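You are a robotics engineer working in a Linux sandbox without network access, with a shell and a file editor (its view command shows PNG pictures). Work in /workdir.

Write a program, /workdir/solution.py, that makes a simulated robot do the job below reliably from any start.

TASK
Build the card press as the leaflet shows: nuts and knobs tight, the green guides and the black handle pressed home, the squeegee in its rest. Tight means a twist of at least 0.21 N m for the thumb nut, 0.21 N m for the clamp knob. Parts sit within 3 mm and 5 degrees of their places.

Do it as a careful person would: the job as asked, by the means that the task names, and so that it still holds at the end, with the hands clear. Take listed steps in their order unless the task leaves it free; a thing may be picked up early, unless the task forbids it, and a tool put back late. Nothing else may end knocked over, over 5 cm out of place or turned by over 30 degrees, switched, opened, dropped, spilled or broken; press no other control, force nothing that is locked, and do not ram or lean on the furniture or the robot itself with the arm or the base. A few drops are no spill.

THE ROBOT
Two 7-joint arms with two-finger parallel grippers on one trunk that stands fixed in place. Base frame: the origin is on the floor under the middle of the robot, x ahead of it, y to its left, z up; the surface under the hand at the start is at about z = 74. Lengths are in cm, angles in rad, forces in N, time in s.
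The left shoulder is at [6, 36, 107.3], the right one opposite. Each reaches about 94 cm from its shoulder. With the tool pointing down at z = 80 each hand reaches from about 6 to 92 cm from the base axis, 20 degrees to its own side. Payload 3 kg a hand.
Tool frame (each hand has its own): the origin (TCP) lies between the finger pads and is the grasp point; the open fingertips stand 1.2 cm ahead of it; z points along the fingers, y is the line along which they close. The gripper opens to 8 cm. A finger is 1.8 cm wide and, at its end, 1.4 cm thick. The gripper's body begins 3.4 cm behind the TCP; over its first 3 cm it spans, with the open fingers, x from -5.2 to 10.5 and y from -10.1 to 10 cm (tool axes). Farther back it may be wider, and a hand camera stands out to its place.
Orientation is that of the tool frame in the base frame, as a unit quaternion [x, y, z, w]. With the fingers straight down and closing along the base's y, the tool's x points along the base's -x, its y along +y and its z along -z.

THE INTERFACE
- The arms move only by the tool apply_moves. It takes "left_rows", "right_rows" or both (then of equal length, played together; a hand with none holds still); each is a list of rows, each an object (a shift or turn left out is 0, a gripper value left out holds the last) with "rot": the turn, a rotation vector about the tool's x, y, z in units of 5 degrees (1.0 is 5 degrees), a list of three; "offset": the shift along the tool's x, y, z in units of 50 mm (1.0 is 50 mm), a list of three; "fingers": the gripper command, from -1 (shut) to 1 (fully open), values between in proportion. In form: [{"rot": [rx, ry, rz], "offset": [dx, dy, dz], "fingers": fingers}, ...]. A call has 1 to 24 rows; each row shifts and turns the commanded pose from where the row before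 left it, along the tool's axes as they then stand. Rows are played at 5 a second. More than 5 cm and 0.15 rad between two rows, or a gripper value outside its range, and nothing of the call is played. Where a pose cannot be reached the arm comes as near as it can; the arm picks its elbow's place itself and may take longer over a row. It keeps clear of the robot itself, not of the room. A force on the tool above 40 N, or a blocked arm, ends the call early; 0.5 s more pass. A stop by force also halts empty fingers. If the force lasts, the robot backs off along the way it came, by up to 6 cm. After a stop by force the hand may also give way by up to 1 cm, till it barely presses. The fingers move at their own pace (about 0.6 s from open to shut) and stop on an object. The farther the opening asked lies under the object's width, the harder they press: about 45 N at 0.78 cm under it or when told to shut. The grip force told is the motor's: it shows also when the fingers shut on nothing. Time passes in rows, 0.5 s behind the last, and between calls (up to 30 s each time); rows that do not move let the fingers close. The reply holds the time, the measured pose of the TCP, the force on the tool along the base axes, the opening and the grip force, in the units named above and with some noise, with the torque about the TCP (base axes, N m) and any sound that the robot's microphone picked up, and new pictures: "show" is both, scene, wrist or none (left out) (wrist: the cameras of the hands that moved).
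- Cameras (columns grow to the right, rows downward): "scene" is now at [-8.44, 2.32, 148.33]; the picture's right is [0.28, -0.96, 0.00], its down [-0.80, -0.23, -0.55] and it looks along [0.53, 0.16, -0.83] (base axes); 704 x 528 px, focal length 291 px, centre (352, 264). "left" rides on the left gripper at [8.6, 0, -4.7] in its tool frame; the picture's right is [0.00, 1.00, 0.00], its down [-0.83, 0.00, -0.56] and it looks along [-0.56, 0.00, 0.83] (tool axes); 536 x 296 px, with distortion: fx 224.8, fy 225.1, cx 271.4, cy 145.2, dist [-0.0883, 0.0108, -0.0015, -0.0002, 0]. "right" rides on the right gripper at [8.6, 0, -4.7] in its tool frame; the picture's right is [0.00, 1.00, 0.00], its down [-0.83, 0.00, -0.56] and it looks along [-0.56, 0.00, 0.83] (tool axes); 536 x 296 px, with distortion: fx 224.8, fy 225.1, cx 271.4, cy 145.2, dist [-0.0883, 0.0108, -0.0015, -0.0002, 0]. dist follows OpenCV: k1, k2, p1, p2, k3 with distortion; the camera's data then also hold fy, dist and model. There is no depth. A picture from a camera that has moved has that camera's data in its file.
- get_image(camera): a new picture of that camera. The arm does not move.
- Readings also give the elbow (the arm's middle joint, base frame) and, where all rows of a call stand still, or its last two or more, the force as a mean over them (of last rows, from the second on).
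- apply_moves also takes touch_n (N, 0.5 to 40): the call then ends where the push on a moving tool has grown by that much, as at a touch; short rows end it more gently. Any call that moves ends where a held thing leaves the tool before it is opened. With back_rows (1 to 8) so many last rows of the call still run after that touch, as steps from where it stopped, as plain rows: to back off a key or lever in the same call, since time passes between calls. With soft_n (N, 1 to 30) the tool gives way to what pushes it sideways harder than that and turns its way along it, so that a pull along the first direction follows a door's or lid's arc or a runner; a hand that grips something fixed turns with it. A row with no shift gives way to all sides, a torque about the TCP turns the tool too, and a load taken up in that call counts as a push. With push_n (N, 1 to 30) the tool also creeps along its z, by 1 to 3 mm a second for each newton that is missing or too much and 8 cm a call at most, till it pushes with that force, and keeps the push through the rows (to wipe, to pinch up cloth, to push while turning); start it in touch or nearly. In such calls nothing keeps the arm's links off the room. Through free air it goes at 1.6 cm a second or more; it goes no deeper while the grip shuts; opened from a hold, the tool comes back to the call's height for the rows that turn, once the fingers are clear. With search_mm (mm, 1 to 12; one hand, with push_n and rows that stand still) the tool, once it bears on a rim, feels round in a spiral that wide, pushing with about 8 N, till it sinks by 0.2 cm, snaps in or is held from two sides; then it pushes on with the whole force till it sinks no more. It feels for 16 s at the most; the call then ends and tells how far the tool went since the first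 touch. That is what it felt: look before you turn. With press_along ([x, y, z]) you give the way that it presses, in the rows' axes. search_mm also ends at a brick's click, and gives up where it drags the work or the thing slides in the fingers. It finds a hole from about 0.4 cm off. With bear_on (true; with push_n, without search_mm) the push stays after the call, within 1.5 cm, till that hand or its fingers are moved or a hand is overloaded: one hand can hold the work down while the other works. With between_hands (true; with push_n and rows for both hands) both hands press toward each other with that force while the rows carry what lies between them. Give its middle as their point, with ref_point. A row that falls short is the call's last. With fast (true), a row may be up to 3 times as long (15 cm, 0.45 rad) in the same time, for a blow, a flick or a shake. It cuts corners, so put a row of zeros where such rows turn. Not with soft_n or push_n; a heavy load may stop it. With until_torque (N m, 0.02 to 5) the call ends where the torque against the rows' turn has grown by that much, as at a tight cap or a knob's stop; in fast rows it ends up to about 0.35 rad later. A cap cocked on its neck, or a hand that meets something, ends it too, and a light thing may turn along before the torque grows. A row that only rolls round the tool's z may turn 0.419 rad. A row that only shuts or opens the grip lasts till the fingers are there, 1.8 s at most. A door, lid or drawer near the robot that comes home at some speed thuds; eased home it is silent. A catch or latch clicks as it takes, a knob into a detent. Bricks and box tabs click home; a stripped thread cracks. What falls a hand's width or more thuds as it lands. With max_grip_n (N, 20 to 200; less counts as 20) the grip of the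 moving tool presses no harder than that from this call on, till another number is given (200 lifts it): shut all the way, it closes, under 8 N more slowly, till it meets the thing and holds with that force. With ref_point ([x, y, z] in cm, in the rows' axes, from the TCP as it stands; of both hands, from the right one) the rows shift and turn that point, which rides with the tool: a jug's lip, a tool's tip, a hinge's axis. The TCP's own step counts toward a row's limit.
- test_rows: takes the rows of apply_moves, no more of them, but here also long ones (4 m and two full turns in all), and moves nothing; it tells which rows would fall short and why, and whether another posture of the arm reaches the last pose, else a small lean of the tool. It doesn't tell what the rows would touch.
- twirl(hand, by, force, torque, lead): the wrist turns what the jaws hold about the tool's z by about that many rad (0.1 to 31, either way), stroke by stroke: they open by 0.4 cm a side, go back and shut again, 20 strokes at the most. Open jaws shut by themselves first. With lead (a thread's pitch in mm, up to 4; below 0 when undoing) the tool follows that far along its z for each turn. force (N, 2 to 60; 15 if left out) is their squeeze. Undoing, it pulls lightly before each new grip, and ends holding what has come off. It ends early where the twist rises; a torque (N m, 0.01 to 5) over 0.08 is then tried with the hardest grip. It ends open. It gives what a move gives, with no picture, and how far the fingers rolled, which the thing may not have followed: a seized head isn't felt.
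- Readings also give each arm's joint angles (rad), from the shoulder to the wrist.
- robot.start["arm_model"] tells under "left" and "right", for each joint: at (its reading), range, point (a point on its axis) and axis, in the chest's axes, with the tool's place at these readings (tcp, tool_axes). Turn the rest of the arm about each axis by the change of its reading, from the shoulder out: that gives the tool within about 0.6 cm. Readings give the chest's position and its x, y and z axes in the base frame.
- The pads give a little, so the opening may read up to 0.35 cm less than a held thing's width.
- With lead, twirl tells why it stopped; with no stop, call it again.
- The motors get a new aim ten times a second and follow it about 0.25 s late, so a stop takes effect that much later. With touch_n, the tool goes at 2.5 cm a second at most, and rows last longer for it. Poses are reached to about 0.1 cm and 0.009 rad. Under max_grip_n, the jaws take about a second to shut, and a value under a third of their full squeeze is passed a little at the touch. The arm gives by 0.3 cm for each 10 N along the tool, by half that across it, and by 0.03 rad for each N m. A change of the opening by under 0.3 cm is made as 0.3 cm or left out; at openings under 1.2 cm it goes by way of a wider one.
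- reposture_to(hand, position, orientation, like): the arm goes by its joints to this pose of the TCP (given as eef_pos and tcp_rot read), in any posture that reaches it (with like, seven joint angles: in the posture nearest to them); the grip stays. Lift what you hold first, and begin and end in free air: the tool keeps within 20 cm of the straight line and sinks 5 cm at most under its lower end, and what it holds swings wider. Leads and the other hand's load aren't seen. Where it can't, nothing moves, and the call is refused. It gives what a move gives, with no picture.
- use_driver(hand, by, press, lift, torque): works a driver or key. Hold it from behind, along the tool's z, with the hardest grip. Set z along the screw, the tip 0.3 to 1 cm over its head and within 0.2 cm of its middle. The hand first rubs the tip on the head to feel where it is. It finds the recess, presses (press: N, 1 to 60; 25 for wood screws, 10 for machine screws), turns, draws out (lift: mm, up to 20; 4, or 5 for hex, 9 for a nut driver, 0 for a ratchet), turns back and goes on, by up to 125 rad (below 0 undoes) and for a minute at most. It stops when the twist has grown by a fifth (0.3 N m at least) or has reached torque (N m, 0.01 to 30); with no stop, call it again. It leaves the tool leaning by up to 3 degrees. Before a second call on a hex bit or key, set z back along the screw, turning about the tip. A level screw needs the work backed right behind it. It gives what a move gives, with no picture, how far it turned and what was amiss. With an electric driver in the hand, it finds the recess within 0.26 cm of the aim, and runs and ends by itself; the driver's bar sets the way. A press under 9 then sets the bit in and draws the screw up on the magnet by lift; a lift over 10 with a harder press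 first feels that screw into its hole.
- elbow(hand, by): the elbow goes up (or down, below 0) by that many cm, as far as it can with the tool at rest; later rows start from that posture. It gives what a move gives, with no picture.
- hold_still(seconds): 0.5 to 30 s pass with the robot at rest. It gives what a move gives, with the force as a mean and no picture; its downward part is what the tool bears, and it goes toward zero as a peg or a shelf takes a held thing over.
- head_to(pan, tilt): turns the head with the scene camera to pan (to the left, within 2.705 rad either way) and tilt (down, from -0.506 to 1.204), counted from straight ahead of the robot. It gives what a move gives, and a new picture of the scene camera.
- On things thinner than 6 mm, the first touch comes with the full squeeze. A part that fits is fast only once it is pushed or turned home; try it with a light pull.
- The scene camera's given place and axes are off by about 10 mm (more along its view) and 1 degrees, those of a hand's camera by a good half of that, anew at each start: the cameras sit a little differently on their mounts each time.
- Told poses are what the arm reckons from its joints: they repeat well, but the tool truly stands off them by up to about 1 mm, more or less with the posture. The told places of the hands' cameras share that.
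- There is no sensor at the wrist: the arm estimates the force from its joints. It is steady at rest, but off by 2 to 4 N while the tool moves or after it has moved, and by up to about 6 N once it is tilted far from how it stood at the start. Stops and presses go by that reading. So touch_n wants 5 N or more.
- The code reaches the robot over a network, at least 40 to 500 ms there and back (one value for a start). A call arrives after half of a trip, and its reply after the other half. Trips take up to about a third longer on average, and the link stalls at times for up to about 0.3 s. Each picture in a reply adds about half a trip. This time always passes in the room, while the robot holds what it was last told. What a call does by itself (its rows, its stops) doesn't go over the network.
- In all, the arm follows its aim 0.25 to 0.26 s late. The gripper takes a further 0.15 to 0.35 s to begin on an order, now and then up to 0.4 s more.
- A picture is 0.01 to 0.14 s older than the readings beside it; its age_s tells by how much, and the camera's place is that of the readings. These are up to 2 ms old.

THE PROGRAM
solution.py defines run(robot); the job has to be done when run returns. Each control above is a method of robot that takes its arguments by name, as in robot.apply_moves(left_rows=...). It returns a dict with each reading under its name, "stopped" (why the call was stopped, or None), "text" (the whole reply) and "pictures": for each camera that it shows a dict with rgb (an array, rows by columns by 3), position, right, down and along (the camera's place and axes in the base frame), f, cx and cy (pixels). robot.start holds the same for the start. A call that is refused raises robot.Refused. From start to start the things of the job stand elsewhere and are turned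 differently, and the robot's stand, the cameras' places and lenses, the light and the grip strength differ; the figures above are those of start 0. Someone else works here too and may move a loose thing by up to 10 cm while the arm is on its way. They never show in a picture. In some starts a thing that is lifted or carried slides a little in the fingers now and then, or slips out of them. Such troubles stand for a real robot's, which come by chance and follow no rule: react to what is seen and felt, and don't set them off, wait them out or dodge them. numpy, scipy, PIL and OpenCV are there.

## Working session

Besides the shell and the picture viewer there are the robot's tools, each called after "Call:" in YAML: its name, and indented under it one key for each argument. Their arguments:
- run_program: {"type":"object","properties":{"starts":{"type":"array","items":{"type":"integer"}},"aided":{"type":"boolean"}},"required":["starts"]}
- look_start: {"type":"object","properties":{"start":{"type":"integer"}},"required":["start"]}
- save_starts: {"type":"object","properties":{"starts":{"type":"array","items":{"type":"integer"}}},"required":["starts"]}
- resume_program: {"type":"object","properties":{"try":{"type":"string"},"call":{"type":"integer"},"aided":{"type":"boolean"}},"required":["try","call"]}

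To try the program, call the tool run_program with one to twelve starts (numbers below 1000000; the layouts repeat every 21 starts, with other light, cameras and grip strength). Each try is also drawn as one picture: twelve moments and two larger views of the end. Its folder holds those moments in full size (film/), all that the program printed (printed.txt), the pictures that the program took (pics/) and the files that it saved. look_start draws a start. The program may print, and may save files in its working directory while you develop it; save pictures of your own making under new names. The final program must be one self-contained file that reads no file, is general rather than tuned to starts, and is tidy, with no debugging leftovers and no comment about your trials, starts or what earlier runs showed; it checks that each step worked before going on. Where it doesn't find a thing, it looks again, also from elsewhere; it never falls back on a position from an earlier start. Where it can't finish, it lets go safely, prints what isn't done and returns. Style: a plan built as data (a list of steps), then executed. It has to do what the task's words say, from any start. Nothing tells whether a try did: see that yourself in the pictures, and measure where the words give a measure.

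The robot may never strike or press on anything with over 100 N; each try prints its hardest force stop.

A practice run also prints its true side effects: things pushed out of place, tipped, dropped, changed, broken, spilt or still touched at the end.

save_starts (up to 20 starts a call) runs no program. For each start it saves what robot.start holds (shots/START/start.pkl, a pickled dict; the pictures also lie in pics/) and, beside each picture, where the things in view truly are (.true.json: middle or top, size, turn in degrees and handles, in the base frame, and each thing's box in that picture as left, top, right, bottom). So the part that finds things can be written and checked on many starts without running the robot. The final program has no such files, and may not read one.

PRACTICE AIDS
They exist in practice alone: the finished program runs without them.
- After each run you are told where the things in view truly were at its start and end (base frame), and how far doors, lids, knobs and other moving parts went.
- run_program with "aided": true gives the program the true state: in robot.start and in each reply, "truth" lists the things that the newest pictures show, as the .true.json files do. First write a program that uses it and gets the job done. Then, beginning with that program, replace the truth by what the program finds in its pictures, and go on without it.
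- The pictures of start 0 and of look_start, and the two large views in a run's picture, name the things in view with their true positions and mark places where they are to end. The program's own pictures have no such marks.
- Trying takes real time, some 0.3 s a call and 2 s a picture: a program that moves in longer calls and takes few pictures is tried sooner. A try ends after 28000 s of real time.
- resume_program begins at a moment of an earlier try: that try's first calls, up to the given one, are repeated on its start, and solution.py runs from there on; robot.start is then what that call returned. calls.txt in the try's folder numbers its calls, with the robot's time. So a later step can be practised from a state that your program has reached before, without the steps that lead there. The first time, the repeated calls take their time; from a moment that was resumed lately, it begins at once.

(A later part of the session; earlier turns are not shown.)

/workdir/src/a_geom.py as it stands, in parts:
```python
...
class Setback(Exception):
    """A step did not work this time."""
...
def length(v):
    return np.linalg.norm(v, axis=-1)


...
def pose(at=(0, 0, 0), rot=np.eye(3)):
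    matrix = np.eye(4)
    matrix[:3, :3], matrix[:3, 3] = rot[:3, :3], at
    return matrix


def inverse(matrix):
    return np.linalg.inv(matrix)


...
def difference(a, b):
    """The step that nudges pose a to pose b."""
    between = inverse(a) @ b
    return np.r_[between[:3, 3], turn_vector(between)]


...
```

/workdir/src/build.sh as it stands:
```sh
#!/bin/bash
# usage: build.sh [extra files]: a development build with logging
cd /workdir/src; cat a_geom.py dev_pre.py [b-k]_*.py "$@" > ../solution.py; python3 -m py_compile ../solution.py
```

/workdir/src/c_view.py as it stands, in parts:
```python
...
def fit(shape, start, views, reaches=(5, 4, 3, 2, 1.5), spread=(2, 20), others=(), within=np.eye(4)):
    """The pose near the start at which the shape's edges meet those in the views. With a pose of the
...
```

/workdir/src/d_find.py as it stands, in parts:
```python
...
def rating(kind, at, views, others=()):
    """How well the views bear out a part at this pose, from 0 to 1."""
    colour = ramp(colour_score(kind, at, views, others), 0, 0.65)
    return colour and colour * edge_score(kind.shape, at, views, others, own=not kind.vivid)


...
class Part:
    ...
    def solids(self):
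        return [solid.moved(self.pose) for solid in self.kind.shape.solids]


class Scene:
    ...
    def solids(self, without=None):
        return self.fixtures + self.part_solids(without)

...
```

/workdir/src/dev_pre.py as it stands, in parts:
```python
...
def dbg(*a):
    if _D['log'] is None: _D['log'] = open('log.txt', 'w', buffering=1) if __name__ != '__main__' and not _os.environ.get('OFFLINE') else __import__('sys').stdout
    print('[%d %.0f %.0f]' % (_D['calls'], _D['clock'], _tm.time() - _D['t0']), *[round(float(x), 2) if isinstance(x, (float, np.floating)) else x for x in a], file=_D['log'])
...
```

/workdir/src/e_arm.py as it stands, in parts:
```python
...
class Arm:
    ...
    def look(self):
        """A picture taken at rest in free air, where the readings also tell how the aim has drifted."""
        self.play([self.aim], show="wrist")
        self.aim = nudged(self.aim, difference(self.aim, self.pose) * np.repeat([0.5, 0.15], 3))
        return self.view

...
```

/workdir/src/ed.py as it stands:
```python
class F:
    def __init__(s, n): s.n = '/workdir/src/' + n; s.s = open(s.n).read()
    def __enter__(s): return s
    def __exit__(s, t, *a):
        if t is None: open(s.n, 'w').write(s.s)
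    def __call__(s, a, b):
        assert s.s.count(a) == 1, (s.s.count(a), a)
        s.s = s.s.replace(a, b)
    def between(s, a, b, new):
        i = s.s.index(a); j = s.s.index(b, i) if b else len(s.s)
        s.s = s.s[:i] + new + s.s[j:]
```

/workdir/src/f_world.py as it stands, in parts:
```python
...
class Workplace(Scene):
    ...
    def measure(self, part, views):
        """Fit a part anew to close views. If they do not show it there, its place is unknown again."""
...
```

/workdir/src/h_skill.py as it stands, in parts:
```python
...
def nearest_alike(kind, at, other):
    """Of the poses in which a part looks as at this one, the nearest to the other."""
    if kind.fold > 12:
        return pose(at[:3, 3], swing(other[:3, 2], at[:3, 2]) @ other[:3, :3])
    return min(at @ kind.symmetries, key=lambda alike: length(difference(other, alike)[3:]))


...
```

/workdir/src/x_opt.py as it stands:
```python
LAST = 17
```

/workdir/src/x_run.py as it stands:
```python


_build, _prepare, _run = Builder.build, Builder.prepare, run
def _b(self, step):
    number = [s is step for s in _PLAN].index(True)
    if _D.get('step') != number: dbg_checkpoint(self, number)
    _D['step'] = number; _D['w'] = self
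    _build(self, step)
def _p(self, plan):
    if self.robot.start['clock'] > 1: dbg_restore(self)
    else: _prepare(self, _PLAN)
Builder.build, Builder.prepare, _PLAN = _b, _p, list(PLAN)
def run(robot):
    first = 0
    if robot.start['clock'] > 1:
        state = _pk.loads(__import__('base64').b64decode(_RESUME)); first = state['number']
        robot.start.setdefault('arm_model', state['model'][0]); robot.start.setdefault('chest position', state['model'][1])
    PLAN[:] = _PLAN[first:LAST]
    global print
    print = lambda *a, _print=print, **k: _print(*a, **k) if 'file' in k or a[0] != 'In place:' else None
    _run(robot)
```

```bash
cd /workdir/src && cat f_world.py
```

```text
# ---------------------------------------------------------------- the workplace

ANY_FLOOR = np.array([0.6, -TABLE_TOP, 1.8 - TABLE_TOP])
MAT_SHADE = np.array([0.4, 0.45, 0.445])


def rough_base(light, xs, ys, z):
    """How well and where the white base shows in a level picture of lightness."""
    return best_match(light, xs, ys, z, (17, 19), lambda x, y: (abs(x) < 14.5) & (abs(y) < 13.5), range(-30, 31, 2))


def guide_hole_pixels(view, base, doubt):
    """Pairs of a guide hole and its place in the view, for a base that may be off by that many cm."""
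    grey = view.rgb.mean(2)
    ground = cv2.morphologyEx(grey, cv2.MORPH_CLOSE, np.ones((23, 23), np.uint8))
    _, _, stats, spots = cv2.connectedComponentsWithStats((grey < 0.72 * ground).astype(np.uint8))
    places = view.at_height(spots, base[2, 3])
    expected = np.pi * (0.44 * view.focal[0] / ((places - view.eye) @ view.pose[:3, 2])) ** 2
    round_ = (abs(np.log(stats[:, 4] / expected)) < 0.9) & (stats[:, 4] > 0.55 * stats[:, 2] * stats[:, 3])
    spots, places = spots[round_], places[round_]
    offsets = places[:, None] - carry(base, GUIDE_HOLES)
    best = []
    for shift in offsets[length(offsets) < doubt]:
        misses = length(offsets - shift)
        pairs = [(hole, spots[column.argmin()]) for hole, column in zip(GUIDE_HOLES, misses.T) if column.min() < 1.5]
        best = max(best, pairs, key=len)
    return best if len(best) >= 3 else []


def white_point(views, base):
    """What a camera sees as white: the base's face or, where that is overexposed, what the mat tells."""
    def median(xs, ys, z):
        points = carry(base, level_points(xs, ys, z).reshape(-1, 3))
        return np.median(np.vstack([view.colours(points) for view in views]), 0)
    white = median(range(-9, 7), range(-11, 12), 0)
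    return white if white.max() < 240 else median(range(-14, 15), np.r_[-25:-16, 17:26], MAT_TOP) / MAT_SHADE


class Workplace(Scene):
    """The scene, and the two arms that move in it and look at it."""

    def __init__(self, robot):
        super().__init__()
        self.robot = robot
        self.arms = [Arm(robot, hand) for hand in HANDS]
        self.shifts = itertools.cycle((4, -4, 8, -7))

    def other(self, arm):
        return self.arms[arm is self.arms[0]]

    def park(self, arm):
        """Take the arm out to its own side."""
        spot = [arm.shoulder[0] + 34, arm.shoulder[1] + arm.side * 30 + 8, self.table + 30]
        if length(arm.aim[:3, 3] - spot) > 2:
            arm.travel(pose(spot, tool_turn(0)), self.heights())

    def go(self, arm, target, width=None):
        """Send one hand to a pose, after the other has made room."""
        other = self.other(arm)
        nearest = min(arm.side * target[1, 3], arm.side * arm.aim[1, 3])
        if nearest - arm.side * other.aim[1, 3] < 45:
            self.park(other)
        arm.travel(target, self.heights(), width)

    def look_at(self, arm, spot, distance, yaw, pitch, unlike=()):
        """Take the view of a spot that comes nearest to the one asked and differs from some others."""
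        camera = arm.mount @ arm.correction
        options = np.array(list(itertools.product(range(-180, 180, 15), (-30, -20, -10, 0, 10, 20, 30), (0, 4, 9, 16))))
        rots = turn(np.outer(yaw + options[:, 0], Z)) @ turn(np.outer(options[:, 1], Y)) @ DOWN
        tools = np.array([pose(spot - rot @ carry(camera, Z * (distance + more)), rot)
                          for rot, more in zip(rots, options[:, 2])])
        heights = self.heights()
        cost = abs(options[:, 0]) / 30 + abs(options[:, 1] - pitch) / 15 + options[:, 2] / 3
        sight = spot + unit((tools @ camera)[:, None, :3, 3] - spot) * np.arange(2, 9, 0.5)[:, None]
        cost += arm.strain(tools, heights) + 4 * ramp((heights.height(sight, 0.45) - sight[..., 2]).max(1), -1, 0.5)
        cost[heights.headroom(tools, np.vstack([PALM_POINTS, finger_points(8)]), 1.5) < 1.2] = np.inf
        for view in unlike:
            cost += 6 * ramp(angle(sight[:, 0] - spot, view.eye - spot), 45, 10)
        if cost.min() == np.inf:
            raise Setback(f"the {arm.hand} camera cannot see that place")
        self.go(arm, tools[cost.argmin()], None if arm.load else 8)
        return arm.look()

    def nearer_arm(self, spot):
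        return min(self.arms, key=lambda arm: length(arm.shoulder - spot))

    def find_base(self):
        """Place the base roughly with the scene camera, then by its holes with a hand camera."""
        picture = self.robot.start["pictures"]["scene"]
        grid = np.arange(15, 105, 0.5), np.arange(-60, 90, 0.5), TABLE_HEIGHT - TABLE_TOP
        for pan in (0.2, 0.6, -0.3, 0.2):
            view = View(picture)
            match, base = rough_base(np.log(view.sample(view.project(level_points(*grid))).min(-1).clip(5)), *grid)
            dbg('rough base', match, P(base))
            if match > 0.45:
                self.set_fixtures(base, base @ pose([11, 0, TABLE_TOP]))
                view = self.look_at(self.arms[0], carry(base, [-6, 0, 0]), 28, 0, 10)
                holes = guide_hole_pixels(view, base, 12)
                if holes:
                    base = shifted(base, np.mean([view.at_height(pixel, base[2, 3])[0] - carry(base, hole)
                                                  for hole, pixel in holes], 0))
                    return self.set_fixtures(base, base @ pose([16, 0, TABLE_TOP]))
            for arm in self.arms:
                arm.move(pose(arm.shoulder + [36, 20 * arm.side, 5], DOWN), 20)
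            picture = self.robot.head_to(pan=pan, tilt=0.9)["pictures"]["scene"]
        raise Setback("the base of the press is not to be seen")

    def calibrate(self):
        """Look at the base from several sides and then at the whole table; solve for the base's pose,
        and for how each camera sits and what it sees as white."""
        shots = []
        for arm in self.arms:
            for yaw, pitch, distance, x in ((0, 0, 27, -3), (-40, 10, 21, -6), (0, 30, 22, -5), (40, -20, 20, -7),
                                            (80, 30, 20, -6), (130, 0, 21, -6)):
                view = self.look_at(arm, carry(self.base, [x, 0, 0]), distance, -arm.side * yaw, pitch)
                shots.append((arm, view, guide_hole_pixels(view, self.base, 4.5)))
            arm.white = white_point([view for taker, view, _ in shots if taker is arm], self.base)
        if any(sum(bool(holes) for taker, _, holes in shots if taker is arm) < 3 for arm in self.arms):
            raise Setback("the holes of the base are not to be seen")
        self.solve_cameras(shots)
        self.first_survey = self.survey()
        self.solve_cameras(shots + [(arm, view, guide_hole_pixels(view, self.base, 0.6))
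                                    for arm, view in self.first_survey])

    def survey(self, shift=0):
        """Views from above of the whole table, each with the arm that took it."""
        shots = []
        for arm, columns in zip(self.arms[::-1], ((-10, -26, -42), (42, 26, 10))):
            for number, y in enumerate(columns):
                for x in (-14, 2, 18)[::1 - 2 * (number % 2)]:
                    spot = carry(self.mat, [x + shift, y + arm.side * shift, MAT_TOP])
                    shots.append((arm, self.look_at(arm, spot, 27, 0, 20)))
        return shots

    def solve_cameras(self, shots):
        state = [arm.correction for arm in self.arms] + [self.base]

        def apply(step):
            moved = [nudged(matrix, part) for matrix, part in zip(state, step.reshape(3, 6))]
            for arm, view, _ in shots:
                view.pose = view.told @ moved[self.arms.index(arm)]
            return moved

        def hole_misses(step):
            base = apply(step)[2]
            return np.concatenate([view.project(carry(base, hole)) - pixel
                                   for _, view, holes in shots for hole, pixel in holes])

        def edge_misses(step):
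            base = apply(step)[2]
            return np.concatenate([trace.misses(base) for trace in traces])
        spread = np.r_[np.full(15, 2.0), 1e-4, 1e-4, 3]
        for scale in (20, 5, 1.5, 1):
            state = apply(robust_step(hole_misses, 1.0, scale, np.zeros(18), spread))
        for reach in (3, 2, 1.5):
            traces = [Trace(view, BASE, state[2], reach) for _, view, _ in shots]
            weights = np.concatenate([t.weights * (1 + 3 * BASE.marked[t.index]) for t in traces])
            state = apply(robust_step(edge_misses, weights, 0.5 * reach, np.zeros(18), spread))
        dbg('calibrated', P(state[2]), [len(h) for _, _, h in shots], [round(float(edge_score(BASE, state[2], [v])), 2) for _, v, _ in shots], difference(np.eye(4), state[0]), difference(np.eye(4), state[1]))
        if edge_score(BASE, state[2], [view for _, view, _ in shots]) < 0.45:
            raise Setback("the pictures of the base do not agree")
        for arm, correction in zip(self.arms, state):
            arm.correction = correction
        self.set_fixtures(state[2], state[2] @ inverse(self.base) @ self.leaflet)

    def overview(self, shots, earlier=()):
        return Overview([view for _, view in shots], self.mat[:2, 3], [view for _, view in earlier])

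    def take_stock(self, overview, floors):
        """Look in an overview for all loose parts whose places are not known, then closely at doubtful finds."""
        doubtful = []
        for kind in KINDS.values():
            missing = [part for part in self.parts if part.kind is kind and part.pose is None]
            finds = self.search(kind, overview, floors, missing) if missing else []
            dbg('found', kind.name, len(missing), *['%.2f %s;' % (s, P(a)) for s, a in finds[:len(missing) + 2]]) if missing else 0
            spares = [at for score, at in finds[len(missing):len(missing) + 3] if score > 0.15]
            for part, (score, at) in zip(missing, finds):
                part.pose = at if score > 0.15 else None
                if 0.15 < score < (0.35 if kind.vivid else 0.55):
                    doubtful.append((part, spares))
        for part, spares in doubtful:
            while not self.confirm(part) and spares:
                part.pose = spares.pop(0)

    def confirm(self, part):
        try:
            self.measure(part, self.look_around(self.nearer_arm(part.pose[:3, 3]), part, 0))
        except Setback:
            part.pose = None
        return part.pose is not None

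    def review(self):
        """Repeat the first survey: follow the base, forget what has gone, and find what is missing."""
        shots = []
        for arm, view in self.first_survey:
            self.go(arm, view.told @ inverse(arm.mount), 8)
            shots.append((arm, arm.look()))
        overview, top = self.overview(shots, self.first_survey), self.base[2, 3]
        _, guess = rough_base(colour_map("pale", overview.level(top)), overview.xs, overview.ys, top)
        self.track_base([view for view in overview.views if length((view.eye - self.base[:3, 3])[:2]) < 25], guess)
        for part in self.parts:
            if part.pose is not None and not part.seated \
                    and rating(part.kind, part.pose, overview.nearest(part.pose[:3, 3]), self.solids(part)) < 0.36:
                part.forget()
        self.take_stock(overview, self.table + ANY_FLOOR)

    def look_again(self, parts):
        """Survey the table from elsewhere if any of these parts is missing. Tells whether all are known."""
        if any(part.pose is None for part in parts):
            self.take_stock(self.overview(self.survey(next(self.shifts))), self.table + ANY_FLOOR)
        return all(part.pose is not None for part in parts)

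    def measure(self, part, views):
        """Fit a part anew to close views. If they do not show it there, its place is unknown again."""
        kind, others = part.kind, self.solids(part)
        guesses = [part.pose] + (hull_guesses(kind, part.pose[:3, 3], views, others) if kind.vivid else [])
        score, at = self.best_fit(kind, guesses, views, others)
        dbg_measure(self, part, score, at, views, others)
        if score < (0.27 if kind.vivid else 0.36):
            part.forget()
            raise Setback(f"the {kind.name} is not where it was")
        part.pose = at

    def look_around(self, arm, part, yaw):
        """Close views of a part from both sides of this yaw of the tool."""
        spot = carry(part.pose, part.kind.middle)
        yaws = sorted((yaw - 50, yaw + 50), key=lambda turned: abs(wrap(turned - heading(-arm.aim[:3, 0]))))
        views = []
        for turned in yaws:
            views.append(self.look_at(arm, spot, 11 + part.kind.shape.radius, turned, 0, views))
        return views

    def track_base(self, views, guess=None):
        """Measure the base anew if enough of it shows: a light push slides it on its mat."""
        others, fits = self.part_solids(), []
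        if max(Trace(view, BASE, self.base, 1.5, others).share for view in views) < 0.11:
            return
        far = (self.base, 0.3) if guess is None else (guess, 1)
        for start, doubt, reaches in ((self.base, 0.3, (3, 2, 1.5)), (*far, (9, 6, 4, 3, 2, 1.5))):
            start = pose(np.r_[start[:2, 3], self.mat[2, 3]], start)
            fits.append(fit(BASE, start, views, reaches, (doubt, doubt, 0.01, 1e-3, 1e-3, doubt), others))
        scores = [edge_score(BASE, base, views, others) for base in fits]
        dbg('track', np.array(scores), difference(self.base, fits[int(scores[1] > scores[0] + 0.05)]))
        if max(scores) < 0.45:
            raise Setback("the base is not where it was")
        self.set_base(fits[1] if scores[1] > scores[0] + 0.05 else fits[0])
```

```bash
cd /workdir/src && cat c_view.py
```

```text
# ---------------------------------------------------------------- pictures

def camera_pose(picture):
    axes = np.stack([picture[name] for name in ("right", "down", "along")], 1)
    return pose(picture["position"], Rotation.from_matrix(axes).as_matrix())


class View:
    """A picture with the pose of its camera, and the solids of the hand that took it."""

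    def __init__(self, picture, correction=np.eye(4), hand_solids=(), white=None):
        self.told = camera_pose(picture)
        self.pose = self.told @ correction
        self.hand_solids = list(hand_solids)
        self.focal = np.array([picture["f"], picture.get("fy", picture["f"])])
        self.middle = np.array([picture["cx"], picture["cy"]])
        self.dist = np.array(picture.get("dist", np.zeros(5)), float)
        self.rgb = cv2.GaussianBlur(np.asarray(picture["rgb"], np.float32), (0, 0), 0.6)
        self.size = np.array(self.rgb.shape[1::-1])
        self.white = white
        self.labels, self.known = {}, (None, None)

    @property
    def eye(self):
        return self.pose[:3, 3]

    def project(self, points):
        local = (points - self.eye) @ self.pose[:3, :3]
        flat = np.clip(local[..., :2] / np.maximum(local[..., 2:], 0.05), -3, 3)
        x, y = flat[..., 0], flat[..., 1]
        k1, k2, p1, p2 = self.dist[:4]
        square = x * x + y * y
        gain = 1 + k1 * square + k2 * square ** 2
        bent = np.stack([x * gain + 2 * p1 * x * y + p2 * (square + 2 * x * x),
                         y * gain + 2 * p2 * x * y + p1 * (square + 2 * y * y)], -1)
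        return bent * self.focal + self.middle

    def rays(self, pixels):
        flat = (np.reshape(pixels, (-1, 1, 2)) - self.middle) / self.focal
        flat = cv2.undistortPoints(flat, np.eye(3), self.dist)[:, 0]
        return unit(np.c_[flat, np.ones(len(flat))] @ self.pose[:3, :3].T)

    def at_height(self, pixels, z):
        rays = self.rays(pixels)
        return self.eye + rays * (z - self.eye[2]) / np.minimum(rays[:, 2:], -0.01)

    def shows(self, points, others=()):
        """Which points are in the picture and hidden neither by the hand nor by other solids."""
        pixels = self.project(points)
        shown = ((pixels > 2) & (pixels < self.size - 3)).all(1)
        if shown.any():
            middle = points[shown].mean(0)
            spread, sight = length(points[shown] - middle).max(), self.eye - middle
            for solid in [*self.hand_solids, *others]:
                along = np.clip((solid.centre - middle) @ sight / (sight @ sight), 0, 1)
                if length(middle + along * sight - solid.centre) < solid.radius + spread:
                    shown[shown] = ~solid.hides(points[shown], self.eye)
        return shown

    def sample(self, pixels, image=None, method=cv2.INTER_CUBIC):
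        return cv2.remap(self.rgb if image is None else image, np.asarray(pixels, np.float32), None,
                         method, borderMode=cv2.BORDER_REPLICATE)

    def colours(self, points, others=()):
        """The colours of those of the points that show."""
        return self.sample(self.project(points)[None])[0][self.shows(points, others)]

    def balanced(self, rgb):
        """Colours in shares of white. Where a warm colour is overexposed, its red is made up."""
        red, green, blue = np.moveaxis(rgb / self.white, -1, 0)
        clipped = (rgb[..., 0] > 249) & (blue < 0.92 * green)
        return np.stack([np.maximum(red, 1.25 * green * clipped), green, blue], -1)

    def unexplained(self, solids):
        """A mask of the pixels that lie on no edge of these solids."""
        if self.known[0] is not solids:
            mask = np.ones(self.size[::-1], np.uint8)
            for solid in solids:
                points = solid.shape.points[solid.shape.seen_from(self.eye)]
                columns, rows = np.rint(self.project(points[self.shows(points, solids)])).astype(int).T
                mask[rows, columns] = 0
            self.known = solids, cv2.erode(mask, np.ones((5, 5), np.uint8))
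        return self.known[1]

    def patches(self, colour):
        """The numbered patches of a colour."""
        if colour not in self.labels:
            mask = (colour_map(colour, self.balanced(self.rgb)) > 0.5).astype(np.uint8)
            self.labels[colour] = cv2.connectedComponents(cv2.medianBlur(mask, 3), ltype=cv2.CV_16U)[1]
        return self.labels[colour]

    @cached_property
    def feather(self):
        """A weight for each pixel that fades at the picture's rim and at the fingers."""
        free = np.pad(np.ones(self.size[::-1] - 2, np.uint8), 1)
        for solid in self.hand_solids:
            cv2.fillConvexPoly(free, cv2.convexHull(self.project(solid.corners).astype(np.int32)), 0)
        return np.clip((cv2.distanceTransform(free, cv2.DIST_L2, 3) - 3) / 25, 0, 1)[..., None] ** 2


class Trace:
    """The edge points of a shape in one view, each matched to the nearest clear edge there."""

    def __init__(self, view, shape, at, reach, others=()):
        self.view = view
        index = shape.seen_from(carry(inverse(at), view.eye))
        shown = view.shows(carry(at, shape.points[index]), others)
        self.share = shape.weights[index[shown]].sum() / (shape.weights[index].sum() + 1e-9)
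        self.index = index[shown]
        self.points = shape.points[self.index]
        pixels = view.project(carry(at, self.points))
        run = view.project(carry(at, self.points + 0.01 * shape.tangents[self.index])) - pixels
        self.normals = unit(run)[:, ::-1] * [1, -1]
        self.extent = shape.weights[self.index] * np.minimum(length(run) / 0.12, 1)
        self.targets, self.weights, self.support = pixels, self.extent, self.extent
        if len(pixels):
            self.match(pixels, unit(run), reach)

    def match(self, pixels, tangents, reach):
        steps = np.arange(-reach - 1, reach + 1.01, 0.5)
        line = pixels[:, None] + steps[:, None] * self.normals[:, None]
        before, after = (self.view.sample(line + side * tangents[:, None]) for side in (-0.6, 0.6))
        colours = (before + after) / 2
        across = length(colours[:, 2:] - colours[:, :-2])
        along = length(after - before)[:, 1:-1] / 1.2
        steps = steps[1:-1]
        contrast = across / (3 + 0.05 * colours[:, 1:-1].mean(-1))
        clear = contrast ** 2 / (1 + contrast ** 2) * (across / (np.hypot(across, along) + 1e-6)) ** 6
        peaks = np.zeros(across.shape, bool)
        peaks[:, 1:-1] = (across[:, 1:-1] >= across[:, :-2]) & (across[:, 1:-1] > across[:, 2:])
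        merit = peaks * clear * contrast ** 0.3 * np.exp(-(steps / reach) ** 2)
        rows, best = np.arange(len(pixels)), np.clip(merit.argmax(1), 1, len(steps) - 2)
        low, top, high = (across[rows, best + k] for k in (-1, 0, 1))
        found = steps[best] + np.clip(0.25 * (high - low) / (2 * top - low - high + 1e-6), -0.3, 0.3)
        self.targets = pixels + found[:, None] * self.normals
        self.weights = self.extent * (peaks * clear)[rows, best]
        self.support = self.weights * np.exp(-(found / 1.1) ** 2)

    def misses(self, at):
        """How many pixels each point lies off its edge, with the shape at this pose."""
        return ((self.view.project(carry(at, self.points)) - self.targets) * self.normals).sum(1)


def robust_step(misses, weights, scale, pull, spread):
    """The step that best cancels misses(step); a prior of that spread draws it toward pull."""
    count = len(pull)
    now = misses(np.zeros(count))
    slope = np.stack([(misses(0.01 * axis) - now) / 0.01 for axis in np.eye(count)], 1)
    prior, step = 1 / np.square(spread), np.zeros(count)
    for width in (2 * scale, scale, scale):
        weighted = slope.T * weights / (1 + ((now + slope @ step) / width) ** 2) ** 2
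        step = np.linalg.solve(weighted @ slope + np.diag(prior), prior * pull - weighted @ now)
    return step


def fit(shape, start, views, reaches=(5, 4, 3, 2, 1.5), spread=(2, 20), others=(), within=np.eye(4)):
    """The pose near the start at which the shape's edges meet those in the views. With a pose of the
    shape within a frame, the start and the spread are those of that frame."""
    at, spread = start, np.repeat(spread, 6 // len(spread))
    for reach in reaches if views else ():
        traces = [Trace(view, shape, at @ within, reach, others) for view in views]

        def misses(step):
            moved = nudged(at, step) @ within
            return np.concatenate([trace.misses(moved) for trace in traces])
        weights = np.concatenate([trace.weights for trace in traces])
        at = nudged(at, robust_step(misses, weights, 0.6 * reach, difference(at, start), spread))
    return at @ within


def edge_score(shape, at, views, others=(), own=False):
    """The share of the shape's visible edges that the views bear out; long edges alone count little.
    With own, edges that the other solids account for do not count."""
    traces = [Trace(view, shape, at, 1.5, others) for view in views]
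    if max((trace.share for trace in traces), default=0) < 0.1:
        return 0.0
    support, extent, crosswise = np.hstack([
        np.array([trace.support, trace.extent, shape.crosswise[trace.index]])
        * (trace.view.sample(trace.targets[None], trace.view.unexplained(others)) if own else 1)
        for trace in traces if len(trace.index)])
    return min(support.sum() / (extent.sum() + 1), 1.5 * (support @ crosswise + 2) / (extent @ crosswise + 3))
```

```bash
cd /workdir/src && cat d_find.py; cat t30.py; cat res.py
```

```text
# ---------------------------------------------------------------- finding things in pictures

def ramp(value, zero, one):
    return np.clip((value - zero) / (one - zero), 0, 1)


def colour_map(name, rgb):
    """How well each pixel fits the named colour, from 0 to 1; rgb is in shares of the base's white."""
    logs = np.log(np.maximum(rgb, 0) + 0.02)
    red, blue, light = logs[..., 0] - logs[..., 1], logs[..., 2] - logs[..., 1], rgb[..., 1]
    grey = [(red + blue, -0.08, 0), (blue, -0.08, -0.02), (blue, 0.3, 0.2), (red, 0.15, 0.08)]
    rules = {"blue": [(blue, 0.2, 0.5)],
             "red": [(red + 0.6 * blue, 0.25, 0.55)],
             "yellow": [(blue, -0.4, -0.7), (red, -0.15, 0), (red + 0.25 * blue, 0.25, 0.15)],
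             "green": [(red, -0.2, -0.45), (blue, -0.18, -0.32)],
             "teal": [(red, -0.2, -0.3), (blue, -0.25, -0.15), (blue, 0.15, 0.05)],
             "wood": [(red + 0.45 * blue, 0.02, 0.05), (blue, -0.03, -0.1)],
             "pale": grey + [(light, 0.3, 0.45)],
             "black": grey + [(light, 0.7, 0.5)]}[name]
    return np.maximum(np.min([ramp(*rule) for rule in rules], 0), ramp(light, 0.22, 0.16) * (name == "black"))


def level_points(xs, ys, z):
    return np.stack([*np.meshgrid(xs, ys, indexing="ij"), np.full((len(xs), len(ys)), z)], -1)


def peaks(image, count, apart):
    """The rows and columns of the highest local peaks."""
    spots = np.argwhere((image >= cv2.dilate(image, np.ones((apart, apart), np.uint8))) & (image > 0))
    return spots[np.argsort(-image[tuple(spots.T)])[:count]]


def best_match(image, xs, ys, z, half, pattern, yaws):
    """How well and where on a level picture a pattern fits best; pattern(x, y) is its brightness."""
    cell = xs[1] - xs[0]
    rows, columns = (round(side / cell) for side in half)
    grid = level_points(np.arange(-rows, rows + 1), np.arange(-columns, columns + 1), 0) * cell
    best = -1, None
    for yaw in yaws:
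        template = pattern(*np.moveaxis(grid @ turn(Z * yaw), -1, 0)[:2]).astype(np.float32)
        _, match, _, (column, row) = cv2.minMaxLoc(cv2.matchTemplate(image, template, cv2.TM_CCOEFF_NORMED))
        if match > best[0]:
            best = match, pose([xs[row + rows], ys[column + columns], z], turn(Z * yaw))
    return best


class Overview:
    """Views of the table, blended into pictures from straight above for any height. Earlier views
    from the same places tell what is new."""

    CELL = 0.2

    def __init__(self, views, middle, earlier=()):
        self.views, self.levels = views, {}
        self.xs, self.ys = middle[0] + np.arange(-26, 40, self.CELL), middle[1] + np.arange(-62, 62, self.CELL)
        self.earlier = Overview(earlier, middle) if earlier else None

    def blend(self, z, picture):
        """The views as if all they show were at this height; picture(view) has three channels."""
        size = len(self.ys), len(self.xs)
        points = cv2.resize(level_points(self.xs, self.ys, round(z * 2) / 2), (size[0] // 3, size[1] // 3))
        total = np.zeros((*size[::-1], 4), np.float32)
        for view in self.views:
            near = (1 + (length(points[..., :2] - view.eye[:2]) / 12) ** 2) ** -5
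            pixels = cv2.resize(view.project(points).astype(np.float32), size)
            weighted = np.dstack([picture(view) * view.feather, view.feather]).astype(np.float32)
            total += view.sample(pixels, weighted, cv2.INTER_LINEAR) * cv2.resize(np.float32(near), size)[..., None]
        return total[..., :3] / (total[..., 3:] + 1e-12)

    def level(self, z):
        if round(z * 2) not in self.levels:
            self.levels[round(z * 2)] = self.blend(z, lambda view: view.balanced(view.rgb))
        return self.levels[round(z * 2)]

    def news(self, z):
        """A weight that is low where nothing has changed."""
        if not self.earlier:
            return np.ones((len(self.xs), len(self.ys)), np.float32)
        change = length(np.log(self.level(z) + 0.08) - np.log(self.earlier.level(z) + 0.08))
        change = cv2.dilate(cv2.erode(change, np.ones((3, 3))), np.ones((9, 9)))
        return 0.3 + 0.7 * ramp(change, 0.12, 0.25)

    def nearest(self, spot):
        views = [view for view in self.views if view.shows(spot[None])[0]]
        return sorted(views, key=lambda view: length(view.eye - spot))[:5]

    def spot(self, row, column, z):
        return np.array([self.xs[row], self.ys[column], z])

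    def colour_spots(self, kind, z, free, count):
        """The middles of the largest patches of a part's colour."""
        shade = colour_map(kind.colour, self.level(z)) * self.news(z) * free(level_points(self.xs, self.ys, z))
        shade = cv2.morphologyEx(shade.astype(np.float32), cv2.MORPH_OPEN, np.ones((3, 3)))
        shade = cv2.GaussianBlur(shade, (0, 0), 0.55 * kind.shape.radius / self.CELL)
        return [self.spot(*peak, z) for peak in peaks(shade - 0.04, count, 11)]

    def outline_guesses(self, kind, floor, free, count, known):
        """Poses on a floor of this height at which the part's outline and colour fit best, leaving the
        edges of some known solids aside."""
        guesses = []
        for rest in kind.rests:
            top = floor + np.median(carry(rest, kind.shape.points[kind.shape.seen_from(500 * rest[2, :3])])[:, 2])
            picture = self.level(top)
            slopes = [cv2.Sobel(picture, cv2.CV_32F, 1 - k, k) / (0.15 + 0.25 * picture) for k in (1, 0)]
            field = np.dstack([(slopes[0] ** 2 - slopes[1] ** 2).sum(2), 2 * (slopes[0] * slopes[1]).sum(2)])
            field = cv2.GaussianBlur(field / (1 + length(field)[..., None]), (0, 0), 0.6)
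            field *= self.blend(top, lambda view: np.dstack([view.unexplained(known)] * 3))[..., :2] ** 3
            field = np.dstack([field, colour_map(kind.colour, picture)]) * self.news(top)[..., None]
            step = min(12, 40 / kind.shape.radius)
            yaws = np.arange(0, 360 / (kind.fold if abs(rest[2, 2]) > 0.99 else 1), step)
            poses = [pose(rot=turn(Z * yaw)) @ rest for yaw in yaws]
            margin = int(kind.shape.radius / self.CELL) + 6
            field = np.pad(field, ((margin, margin), (margin, margin), (0, 0)))
            best = which = 0
            for number, at in enumerate(poses):
                match = cv2.matchTemplate(field, self.stencil(kind, at, margin), cv2.TM_CCORR)
                best, which = np.maximum(best, match), np.where(match > best, number, which)
            guesses += [(best[row, column], shifted(poses[which[row, column]], self.spot(row, column, floor)))
                        for row, column in peaks(best * free(level_points(self.xs, self.ys, top)), count, 11)]
        guesses.sort(key=lambda guess: -guess[0])
        return [at for _, at in guesses[:count + 2]]

    def stencil(self, kind, at, margin):
        """What the part looks like from above: the directions of its edges, and where its colour is."""
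        shape, stencil = kind.shape, np.zeros((2 * margin + 1, 2 * margin + 1, 3), np.float32)

        def cells(points):
            return np.rint(carry(at, points)[:, :2] / self.CELL + margin).astype(np.int32)
        index = shape.seen_from(carry(inverse(at), 500 * Z))
        tangents = shape.tangents[index] @ at[:2, :3].T
        weights = shape.weights[index] * length(tangents) * (1 + shape.crosswise[index])
        double = 2 * np.radians(heading(tangents) + 90)
        np.add.at(stencil, tuple(cells(shape.points[index]).T),
                  np.c_[np.cos(double), np.sin(double), 0 * double] * (weights / weights.sum())[:, None])
        inside = np.zeros(stencil.shape[:2], np.uint8)
        for solid in kind.painted:
            cv2.fillConvexPoly(inside, cv2.convexHull(cells(solid.corners)[:, ::-1].copy()), 1)
        around = cv2.dilate(inside, np.ones((9, 9), np.uint8)) - cv2.dilate(inside, np.ones((3, 3), np.uint8))
        stencil[..., 2] = inside / inside.sum() - 0.7 * around / around.sum()
        return stencil


def tangent_planes(kind, spot, view, others):
    """Planes through the eye that touch the patch of a part's colour at the spot: normals and offsets."""
    middle = view.project(spot)
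    reach = 1.35 * kind.shape.radius * view.focal[0] / abs((spot - view.eye) @ view.pose[:3, 2])
    labels = view.patches(kind.colour)
    pixels = np.argwhere(labels)[:, ::-1]
    pixels = pixels[length(pixels - middle) < reach]
    owners = labels[pixels[:, 1], pixels[:, 0]]
    central = owners[length(pixels - middle) < 0.6 * reach]
    if len(central) < 15:
        return []
    pixels = pixels[owners == np.bincount(central).argmax()]
    ways = circle(1, 0, 20)[:, :2]
    touch = pixels[(pixels @ ways.T).argmax(0)] + 0.3 * ways
    normals = unit(np.cross(view.rays(touch), view.rays(touch + ways[:, ::-1] * [1, -1])))
    beyond = view.eye + view.rays(touch + 2 * ways) * (length(spot - view.eye) - 1)
    return np.c_[normals, normals @ view.eye][view.shows(beyond, others)]


def hull_guesses(kind, spot, views, others):
    """Poses at which the part's hull touches the rim of its patch of colour in every view."""
    planes = np.array([plane for view in views for plane in tangent_planes(kind, spot, view, others)])
    if len(planes) < 12:
        return []
    normals = planes[:, :3]
    gaps = planes[:, 3] - normals @ spot - ((normals @ kind.turns) @ kind.shape.corners.T).max(-1)
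    weights = np.ones(gaps.shape)
    for _ in range(4):
        weighted = normals.T * weights[:, None]
        shifts = np.linalg.solve(weighted @ normals + 0.02 * np.eye(3), weighted @ gaps[..., None])[..., 0]
        weights = 1 / (1 + ((gaps - shifts @ normals.T) / 0.12) ** 2)
    resting, guesses = (kind.turns[:, 2] @ kind.ups.T).max(1) > 0.98, []
    for allowed, count in ((resting, 4), (~resting, 2)):
        cost = np.where(allowed, -np.log(weights).mean(1), np.inf)
        for _ in range(count):
            best = cost.argmin()
            guesses.append(pose(spot + shifts[best], kind.turns[best]))
            cost[angle(kind.turns[:, :, 2], kind.turns[best, :, 2]) < 50] = np.inf
    return guesses


def colour_score(kind, at, views, others=()):
    """The share of the part's visible painted surface that has its colour. Bare metal looks pale only
    on top: its sides mirror the mat."""
    points = carry(at, kind.painted[0].roof(kind.paint, at[2, :3]) if kind.colour == "pale" else kind.paint)
    shades = [colour_map(kind.colour, view.balanced(view.colours(points, others))) for view in views]
    return sum(map(np.sum, shades)) / (sum(map(len, shades)) + 1)


def rating(kind, at, views, others=()):
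    """How well the views bear out a part at this pose, from 0 to 1."""
    colour = ramp(colour_score(kind, at, views, others), 0, 0.65)
    return colour and colour * edge_score(kind.shape, at, views, others, own=not kind.vivid)


@dataclass(eq=False)
class Part:
    """One part of the kit. seated: the step that has put it in its place; placings: how often it has been
    put there; drags: the shifts by which it has been dragged."""
    kind: Kind
    pose: np.ndarray = None
    last_seen: np.ndarray = None
    seated: object = None
    placings: int = 0
    drags: tuple = ()

    def forget(self):
        self.pose, self.last_seen = None, self.pose

    def solids(self):
        return [solid.moved(self.pose) for solid in self.kind.shape.solids]


class Scene:
    """Where the fixtures and the parts are. A part that is held, or not found yet, has no pose."""

    def __init__(self):
        self.parts = []

    def set_fixtures(self, mat, leaflet):
        """The mat has the frame in which the base first stands."""
        self.mat, self.leaflet = mat, leaflet
        self.table = mat[2, 3] + TABLE_TOP
        self.floors = [TABLE.moved(mat), MAT.moved(mat)]
        self.set_base(mat)

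    def set_base(self, base):
        """Move the base with all that is seated on it."""
        for part in self.parts:
            if part.seated:
                part.pose = base @ inverse(self.base) @ part.pose
        self.base = base
        self.fixtures = ([solid.moved(self.mat) for solid in (RACK, *HOLDER)]
                         + [solid.moved(base) for solid in BASE.solids] + [LEAFLET.moved(self.leaflet)])
        self.ground = HeightMap(self.floors + self.fixtures)
        self.mapped = [], self.ground

    def part_solids(self, without=None):
        return [solid for part in self.parts if part is not without and part.pose is not None
                for solid in part.solids()]

    def solids(self, without=None):
        return self.fixtures + self.part_solids(without)

    def heights(self, without=None):
        state = [part.pose.tobytes() for part in self.parts if part is not without and part.pose is not None]
        if state != self.mapped[0]:
            self.mapped = state, HeightMap(self.part_solids(without), self.ground)
        return self.mapped[1]

    def over_base(self, points, margin):
        return BASE.solids[0].gap(carry(inverse(self.base), points) * [1, 1, 0]) < margin

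    def free_spots(self, radius, off_base):
        """Some level spots with room around them, spread over the mat and the base."""
        heights = self.heights()
        grid = carry(self.mat, level_points(np.arange(-10, 13, 2), np.arange(-40, 41, 2), 0).reshape(-1, 3))
        disc = np.vstack([circle(r, 0, 36) for r in np.linspace(0, radius + 2, 20)])
        tops = heights.height(grid[:, None] + disc, 0.45)
        grid[:, 2] = tops.max(1)
        holes = length(grid[:, None] - carry(self.base, GUIDE_HOLES)).min(1)
        grid = grid[(np.ptp(tops, axis=1) < 0.1) & (grid[:, 2] < self.ground.height(grid) + 0.1)
                    & (holes > 3.5) & ~(off_base & self.over_base(grid, 1))]
        crowding = np.maximum(0, heights.height(grid[:, None] + 2.2 * disc) - grid[:, 2:]).mean(1)
        spots = []
        for spot in grid[np.argsort(crowding + abs(grid[:, 1]) / 200)]:
            if all(length(spot - other) > 7 for other in spots):
                spots.append(spot)
        return spots[:16]

    def find_leaflet(self, overview):
        """The leaflet stands behind the base; its white lower edge shows on the wood."""
        pale = colour_map("pale", overview.level(self.table))
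        pale[overview.xs < self.base[0, 3] + 15.5] = 0
        match, rough = best_match(pale, overview.xs, overview.ys, self.table, (5, 25),
                                  lambda x, y: (abs(y) < 21.2) * (x > 0) * np.where(x < 1.5, 1, 0.6), range(-20, 21))
        dbg('leaflet', match, P(inverse(self.base) @ rough))
        if match > 0.4:
            self.set_fixtures(self.base, fit(Shape([LEAFLET], spacing=1), rough, overview.views, (6, 4, 3, 2),
                                             (1, 1, 1e-3, 1e-3, 1e-3, 3), self.fixtures[:-1]))

    def plausibility(self, kind, at, others):
        """1 for a pose at which the part rests on something; less where it floats or sinks in."""
        skin = carry(at, kind.skin)
        near = [solid for solid in others if length(solid.centre - at[:3, 3]) < solid.radius + kind.shape.radius]
        gaps = [solid.gap(skin).min() for solid in self.floors + near]
        sunk = min(gaps[:2] if kind.vivid else gaps)
        return min(np.interp(min(gaps), (0.2, 0.55), (1, 0.5)), np.interp(-sunk, (0.2, 0.55, 0.8), (1, 0.5, 0.2)))

    def settled(self, kind, at):
        """The nearest pose in which the part would rest on level ground."""
        at = kind.levelled(at)
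        gap = self.ground.headroom(at[None], kind.skin, 0)[0]
        return shifted(at, -Z * gap * (abs(gap) < 0.8))

    def draped(self, kind, at, heights):
        """The part let down at this spot and tipped so that it lies as low as it can."""
        tips = level_points(range(-42, 43, 6), range(-42, 43, 6), 0).reshape(-1, 3)
        poses = np.array([pose(at[:3, 3], rot) for rot in turn(tips) @ kind.levelled(at)[:3, :3]])
        room = heights.headroom(poses, kind.skin, 0)
        return shifted(poses[room.argmax()], -room.max() * Z)

    def best_fit(self, kind, guesses, views, others):
        """The rating and the pose that fit best, from the guesses and what looks like the best of them."""
        fits = []

        def attempt(guess, reaches=(4, 3, 2, 1.5), level=False):
            spot, lean = pose(guess[:3, 3]), 0.01 if level else 20
            at = fit(kind.shape, spot, views, reaches, (2, 2, 2, lean, lean, 20), others, inverse(spot) @ guess)
            usual = kind.vivid or at[2, 2] > 0.7 or kind.two_sided and at[2, 2] < -0.7
            score = rating(kind, at, views, others) * self.plausibility(kind, at, others)
            fits.append((score * (1 if usual else 0.8) * (1.07 if level else 1), at))
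            dbg_alt(*fits[-1])
            fits.sort(key=lambda entry: -entry[0])
        for guess in guesses:
            attempt(guess)
        if not fits or fits[0][0] < 0.06:
            return 0, None
        attempt(self.settled(kind, fits[0][1]), (10, 7, 5, 3, 2, 1.5), level=True)
        if fits[0][0] < 0.5:
            heights = HeightMap(others, self.ground)
            for guess in [nudged(fits[0][1], np.r_[by, 0, 0, 0]) for by in circle(kind.shape.radius / 7, 0, 4)]:
                attempt(guess, (6, 4, 3, 2, 1.5))
                if not kind.vivid:
                    attempt(self.draped(kind, guess, heights), (10, 7, 5, 3, 2, 1.5))
            for guess in () if kind.vivid else kind.tumbled(fits[0][1]):
                attempt(guess, (6, 4, 4, 3, 2, 1.5))
        for _ in range(3):
            attempt(fits[0][1])
        for twin in kind.lookalikes(fits[0][1]):
            attempt(twin)
        for guess in (fits[0][1], guesses[0]):
            attempt(self.settled(kind, guess), level=True)
        return fits[0]

    def search(self, kind, overview, floors, missing):
        """Ratings and poses of the likeliest new parts of a kind that lie on floors of these heights."""
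        heights, others, count = self.heights(), self.solids(), len(missing)
        guesses = [[part.last_seen] for part in missing if part.last_seen is not None]

        def off_leaflet(spots):
            return self.fixtures[-1].gap(spots) > 0.5

        def uncovered(tops):
            return heights.height(tops) < tops[..., 2] + 1
        for floor in floors:
            if kind.vivid:
                guesses += [hull_guesses(kind, spot, overview.nearest(spot), others)
                            for spot in overview.colour_spots(kind, floor + 1, off_leaflet, count + 5)]
            else:
                outlines = [guess for known in (others, [])
                            for guess in overview.outline_guesses(kind, floor, uncovered, count + 2, known)]
                guesses += [[guess, self.draped(kind, guess, heights)] for number, guess in enumerate(outlines)
                            if not any(np.allclose(guess, other, atol=0.25) for other in outlines[:number])]
        found = [self.best_fit(kind, poses, overview.nearest(poses[0][:3, 3]), others) for poses in guesses if poses]
        kept = [(None, part.pose) for part in self.parts if part.kind is kind and part.pose is not None]
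        known = len(kept)
        for score, at in sorted(found, key=lambda entry: -entry[0]):
            if score > 0 and off_leaflet(at[:3, 3]) \
                    and all(length((at - other)[:3, 3]) > max(1.8, kind.shape.radius / 2) for _, other in kept):
                kept.append((score, at))
        return kept[known:]
from t14 import *
import solution; solution.dbg = lambda *a: 0
run='031_start346'
w=builder(run,2); print([difference(np.eye(4),a.correction) for a in w.arms], w.base[:3,3])
V=views(w,run,[47,48,49]); kind=KINDS['beam']
at=[f for f in pickle.load(open('/workdir/runs/%s/fits.pkl'%run,'rb')) if f[5]==120][0][2]
true=pose([37.6,52,75.89])
w.parts=[p for p in w.parts if p.kind is not kind]; others=w.solids()
for nm,a in (('fit',at),('true',true)):
    print(nm,[round(edge_score(BEAM,a,[v],others),2) for v in V])
    for v in V:
        f=fit(BEAM,a,[v],(10,7,5,3,2,1.5),(2,2,.01,.01,.01,20),others); print('  ',v.n,f[:3,3],round(edge_score(BEAM,f,[v],others),2))
    f=fit(BEAM,a,V,(10,7,5,3,2,1.5),(2,2,2,.01,.01,20),others); print('  all',f[:3,3],[round(edge_score(BEAM,f,[v],others),2) for v in V])
ims=[]
for v in V:
    im=cv2.resize(v.raw,None,fx=1.5,fy=1.5,interpolation=cv2.INTER_CUBIC); draw(im,v,BEAM,at,1.5); draw(im,v,BEAM,true,1.5,(0,255,0)); ims.append(im)
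grid(ims,2,'a')
import sys, base64, pickle
# usage: res.py run step [LAST]: writes x_opt.py for resuming
d = open('/workdir/runs/%s/ck%s.pkl' % (sys.argv[1], sys.argv[2]), 'rb').read()
open('x_opt.py', 'w').write('LAST = %s\n_RESUME = %r\n' % (sys.argv[3] if len(sys.argv) > 3 else 17, base64.b64encode(d)))
print('call', pickle.loads(d)['calls'])
```

```bash
cd /workdir/src && cp -r /workdir/src /workdir/bak/src031 2>/dev/null; python3 - <<'E'
from ed import F
with F('h_skill.py') as r:
    r('''        before, view = part.pose, arm.look()
        self.measure(part, views + [view])
        part.pose = nearest_alike(kind, part.pose, before)
        change, score = difference(before, part.pose), rating(kind, part.pose, [view], self.solids(part))
        dbg('follow', change)
        if length(change[:3]) > 0.4 or length(change[3:]) > 8 or score < 0.18:
            raise Setback(f"the {kind.name} does not lie as it seemed to")
        tool = part.pose @ inverse(before) @ tool
''','''        tool = self.follow(part, views, arm.look()) @ tool
''')
    r('''    def grasp(self, part, handling, fumbled=False):
''','''    def follow(self, part, views, last):
        """Measure a part again with a last view from just over the grasp, and give the correction. The arm's
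        own error changes with its posture, so the last view alone counts where it disagrees slightly."""
        kind, before, others = part.kind, part.pose, self.solids(part)
        self.measure(part, views + [last])
        part.pose = nearest_alike(kind, part.pose, before)
        change, score = difference(before, part.pose), rating(kind, part.pose, [last], others)
        dbg('follow', change, score)
        if score < 0.25:
            spot = pose(part.pose[:3, 3])
            slid = fit(kind.shape, spot, [last], (10, 7, 5, 3, 2, 1.5), (2, 2, 0.01, 0.01, 0.01, 5), others,
                       inverse(spot) @ part.pose)
            better = rating(kind, slid, [last], others)
            dbg('slid', difference(part.pose, slid), better)
            if better > score + 0.18 and length((slid - spot)[:3, 3]) < 0.7:
                part.pose, score = slid, better
        if length(change[:3]) > 0.6 or length(change[3:]) > 8 or score < 0.18:
            raise Setback(f"the {kind.name} does not lie as it seemed to")
        return part.pose @ inverse(before)

    def grasp(self, part, handling, fumbled=False):
''')
E
python3 res.py 031_start346 2; ./build.sh x_run.py x_opt.py; grep -n "follow" ../runs/031_start346/log.txt | head -20
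```

```text
call 113
95:[71 170 488] follow [ 0.   -0.01  0.    0.    0.   -0.1 ]
137:[96 239 538] follow [ 0.05 -0.04 -0.05 -0.    0.    0.08]
179:[120 299 608] follow [ 0.   -0.01  0.01 -0.   -0.   -0.01]
235:[165 413 733] follow [ 0.   -0.01  0.01 -0.   -0.    0.  ]
290:[210 528 830] follow [ 0.   -0.    0.01 -0.   -0.    0.01]
344:[254 641 925] follow [ 0.   -0.01  0.01 -0.   -0.    0.  ]
400:[300 757 1014] follow [ 0.   -0.    0.01 -0.    0.    0.01]
454:[345 843 1061] follow [-0.   -0.    0.01 -0.    0.    0.01]
508:[389 957 1156] follow [ 0.   -0.01  0.01 -0.   -0.    0.02]
563:[434 1071 1283] follow [ 0.   -0.01  0.01 -0.   -0.   -0.01]
618:[479 1185 1396] follow [ 0.   -0.   -0.   -0.   -0.    0.02]
673:[524 1299 1518] follow [ 0.   -0.   -0.    0.    0.    0.03]
```

Call:
resume_program:
  try: "031_start346"
  call: 113
  aided: true

```text
start 346: the program ran to its end; ended at 2291 s after 579 calls; force stops 0; side effects: none; picture: runs/032_start346/film.png
truly, at the start (base frame, cm): bearing block middle [45.3, 3.9, 75.9], turned -6.0 degrees; bearing cover middle [51.0, -10.3, 75.3], turned 176.0 degrees; bearing block middle [69.8, -8.7, 75.0], turned 139.0 degrees; bearing cover middle [50.0, -18.5, 75.3], turned -146.0 degrees; hinge beam middle [36.5, 52.0, 77.1], turned -90.0 degrees; small screen middle [53.5, 55.9, 76.3], turned -162.0 degrees; clamp bar middle [56.0, -6.0, 75.3], turned -90.0 degrees; card squeegee middle [30.0, 52.0, 77.8], turned -90.0 degrees; thumb nut middle [26.2, 2.2, 75.2], turned 157.0 degrees; thumb nut middle [38.0, -0.5, 75.6], turned -90.0 degrees; clamp knob middle [39.0, -27.5, 74.9], turned -83.0 degrees; clamp knob middle [27.6, -3.0, 75.8], turned -89.0 degrees; screen guide middle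 [50.8, 2.3, 76.0], turned -78.0 degrees; screen guide middle [62.6, -14.1, 75.3], turned 2.0 degrees; screen guide middle [24.7, -8.8, 75.1], turned 142.0 degrees; screen guide middle [48.4, -4.6, 76.0], turned -94.0 degrees
truly, at the end (base frame, cm): bearing block middle [53.9, 12.6, 77.9], turned -90.0 degrees; bearing cover middle [53.8, 33.7, 79.3], turned 91.0 degrees; bearing block middle [53.7, 33.8, 77.9], turned 90.0 degrees; bearing cover middle [53.9, 12.8, 79.3], turned -90.0 degrees; hinge beam middle [51.4, 23.2, 79.1], turned -89.0 degrees; small screen middle [42.4, 23.3, 78.7], turned -89.0 degrees; clamp bar middle [51.2, 23.3, 79.3], turned -89.0 degrees; card squeegee middle [30.3, 23.1, 79.8], turned 90.0 degrees; thumb nut middle [55.9, 33.7, 80.5], turned 160.0 degrees; thumb nut middle [56.0, 12.7, 80.5], turned 62.0 degrees; clamp knob middle [51.3, 17.7, 80.7], turned 51.0 degrees; clamp knob middle [51.1, 28.7, 80.7], turned 65.0 degrees; screen guide middle [33.7, 17.6, 77.4], turned -37.0 degrees; screen guide middle [37.8, 32.9, 77.4], turned 169.0 degrees; screen guide middle [37.9, 13.3, 77.4], turned 99.0 degrees; screen guide middle [33.6, 28.6, 77.4], turned 165.0 degrees
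Setback: the bar is not where it was
The card press is built.
```

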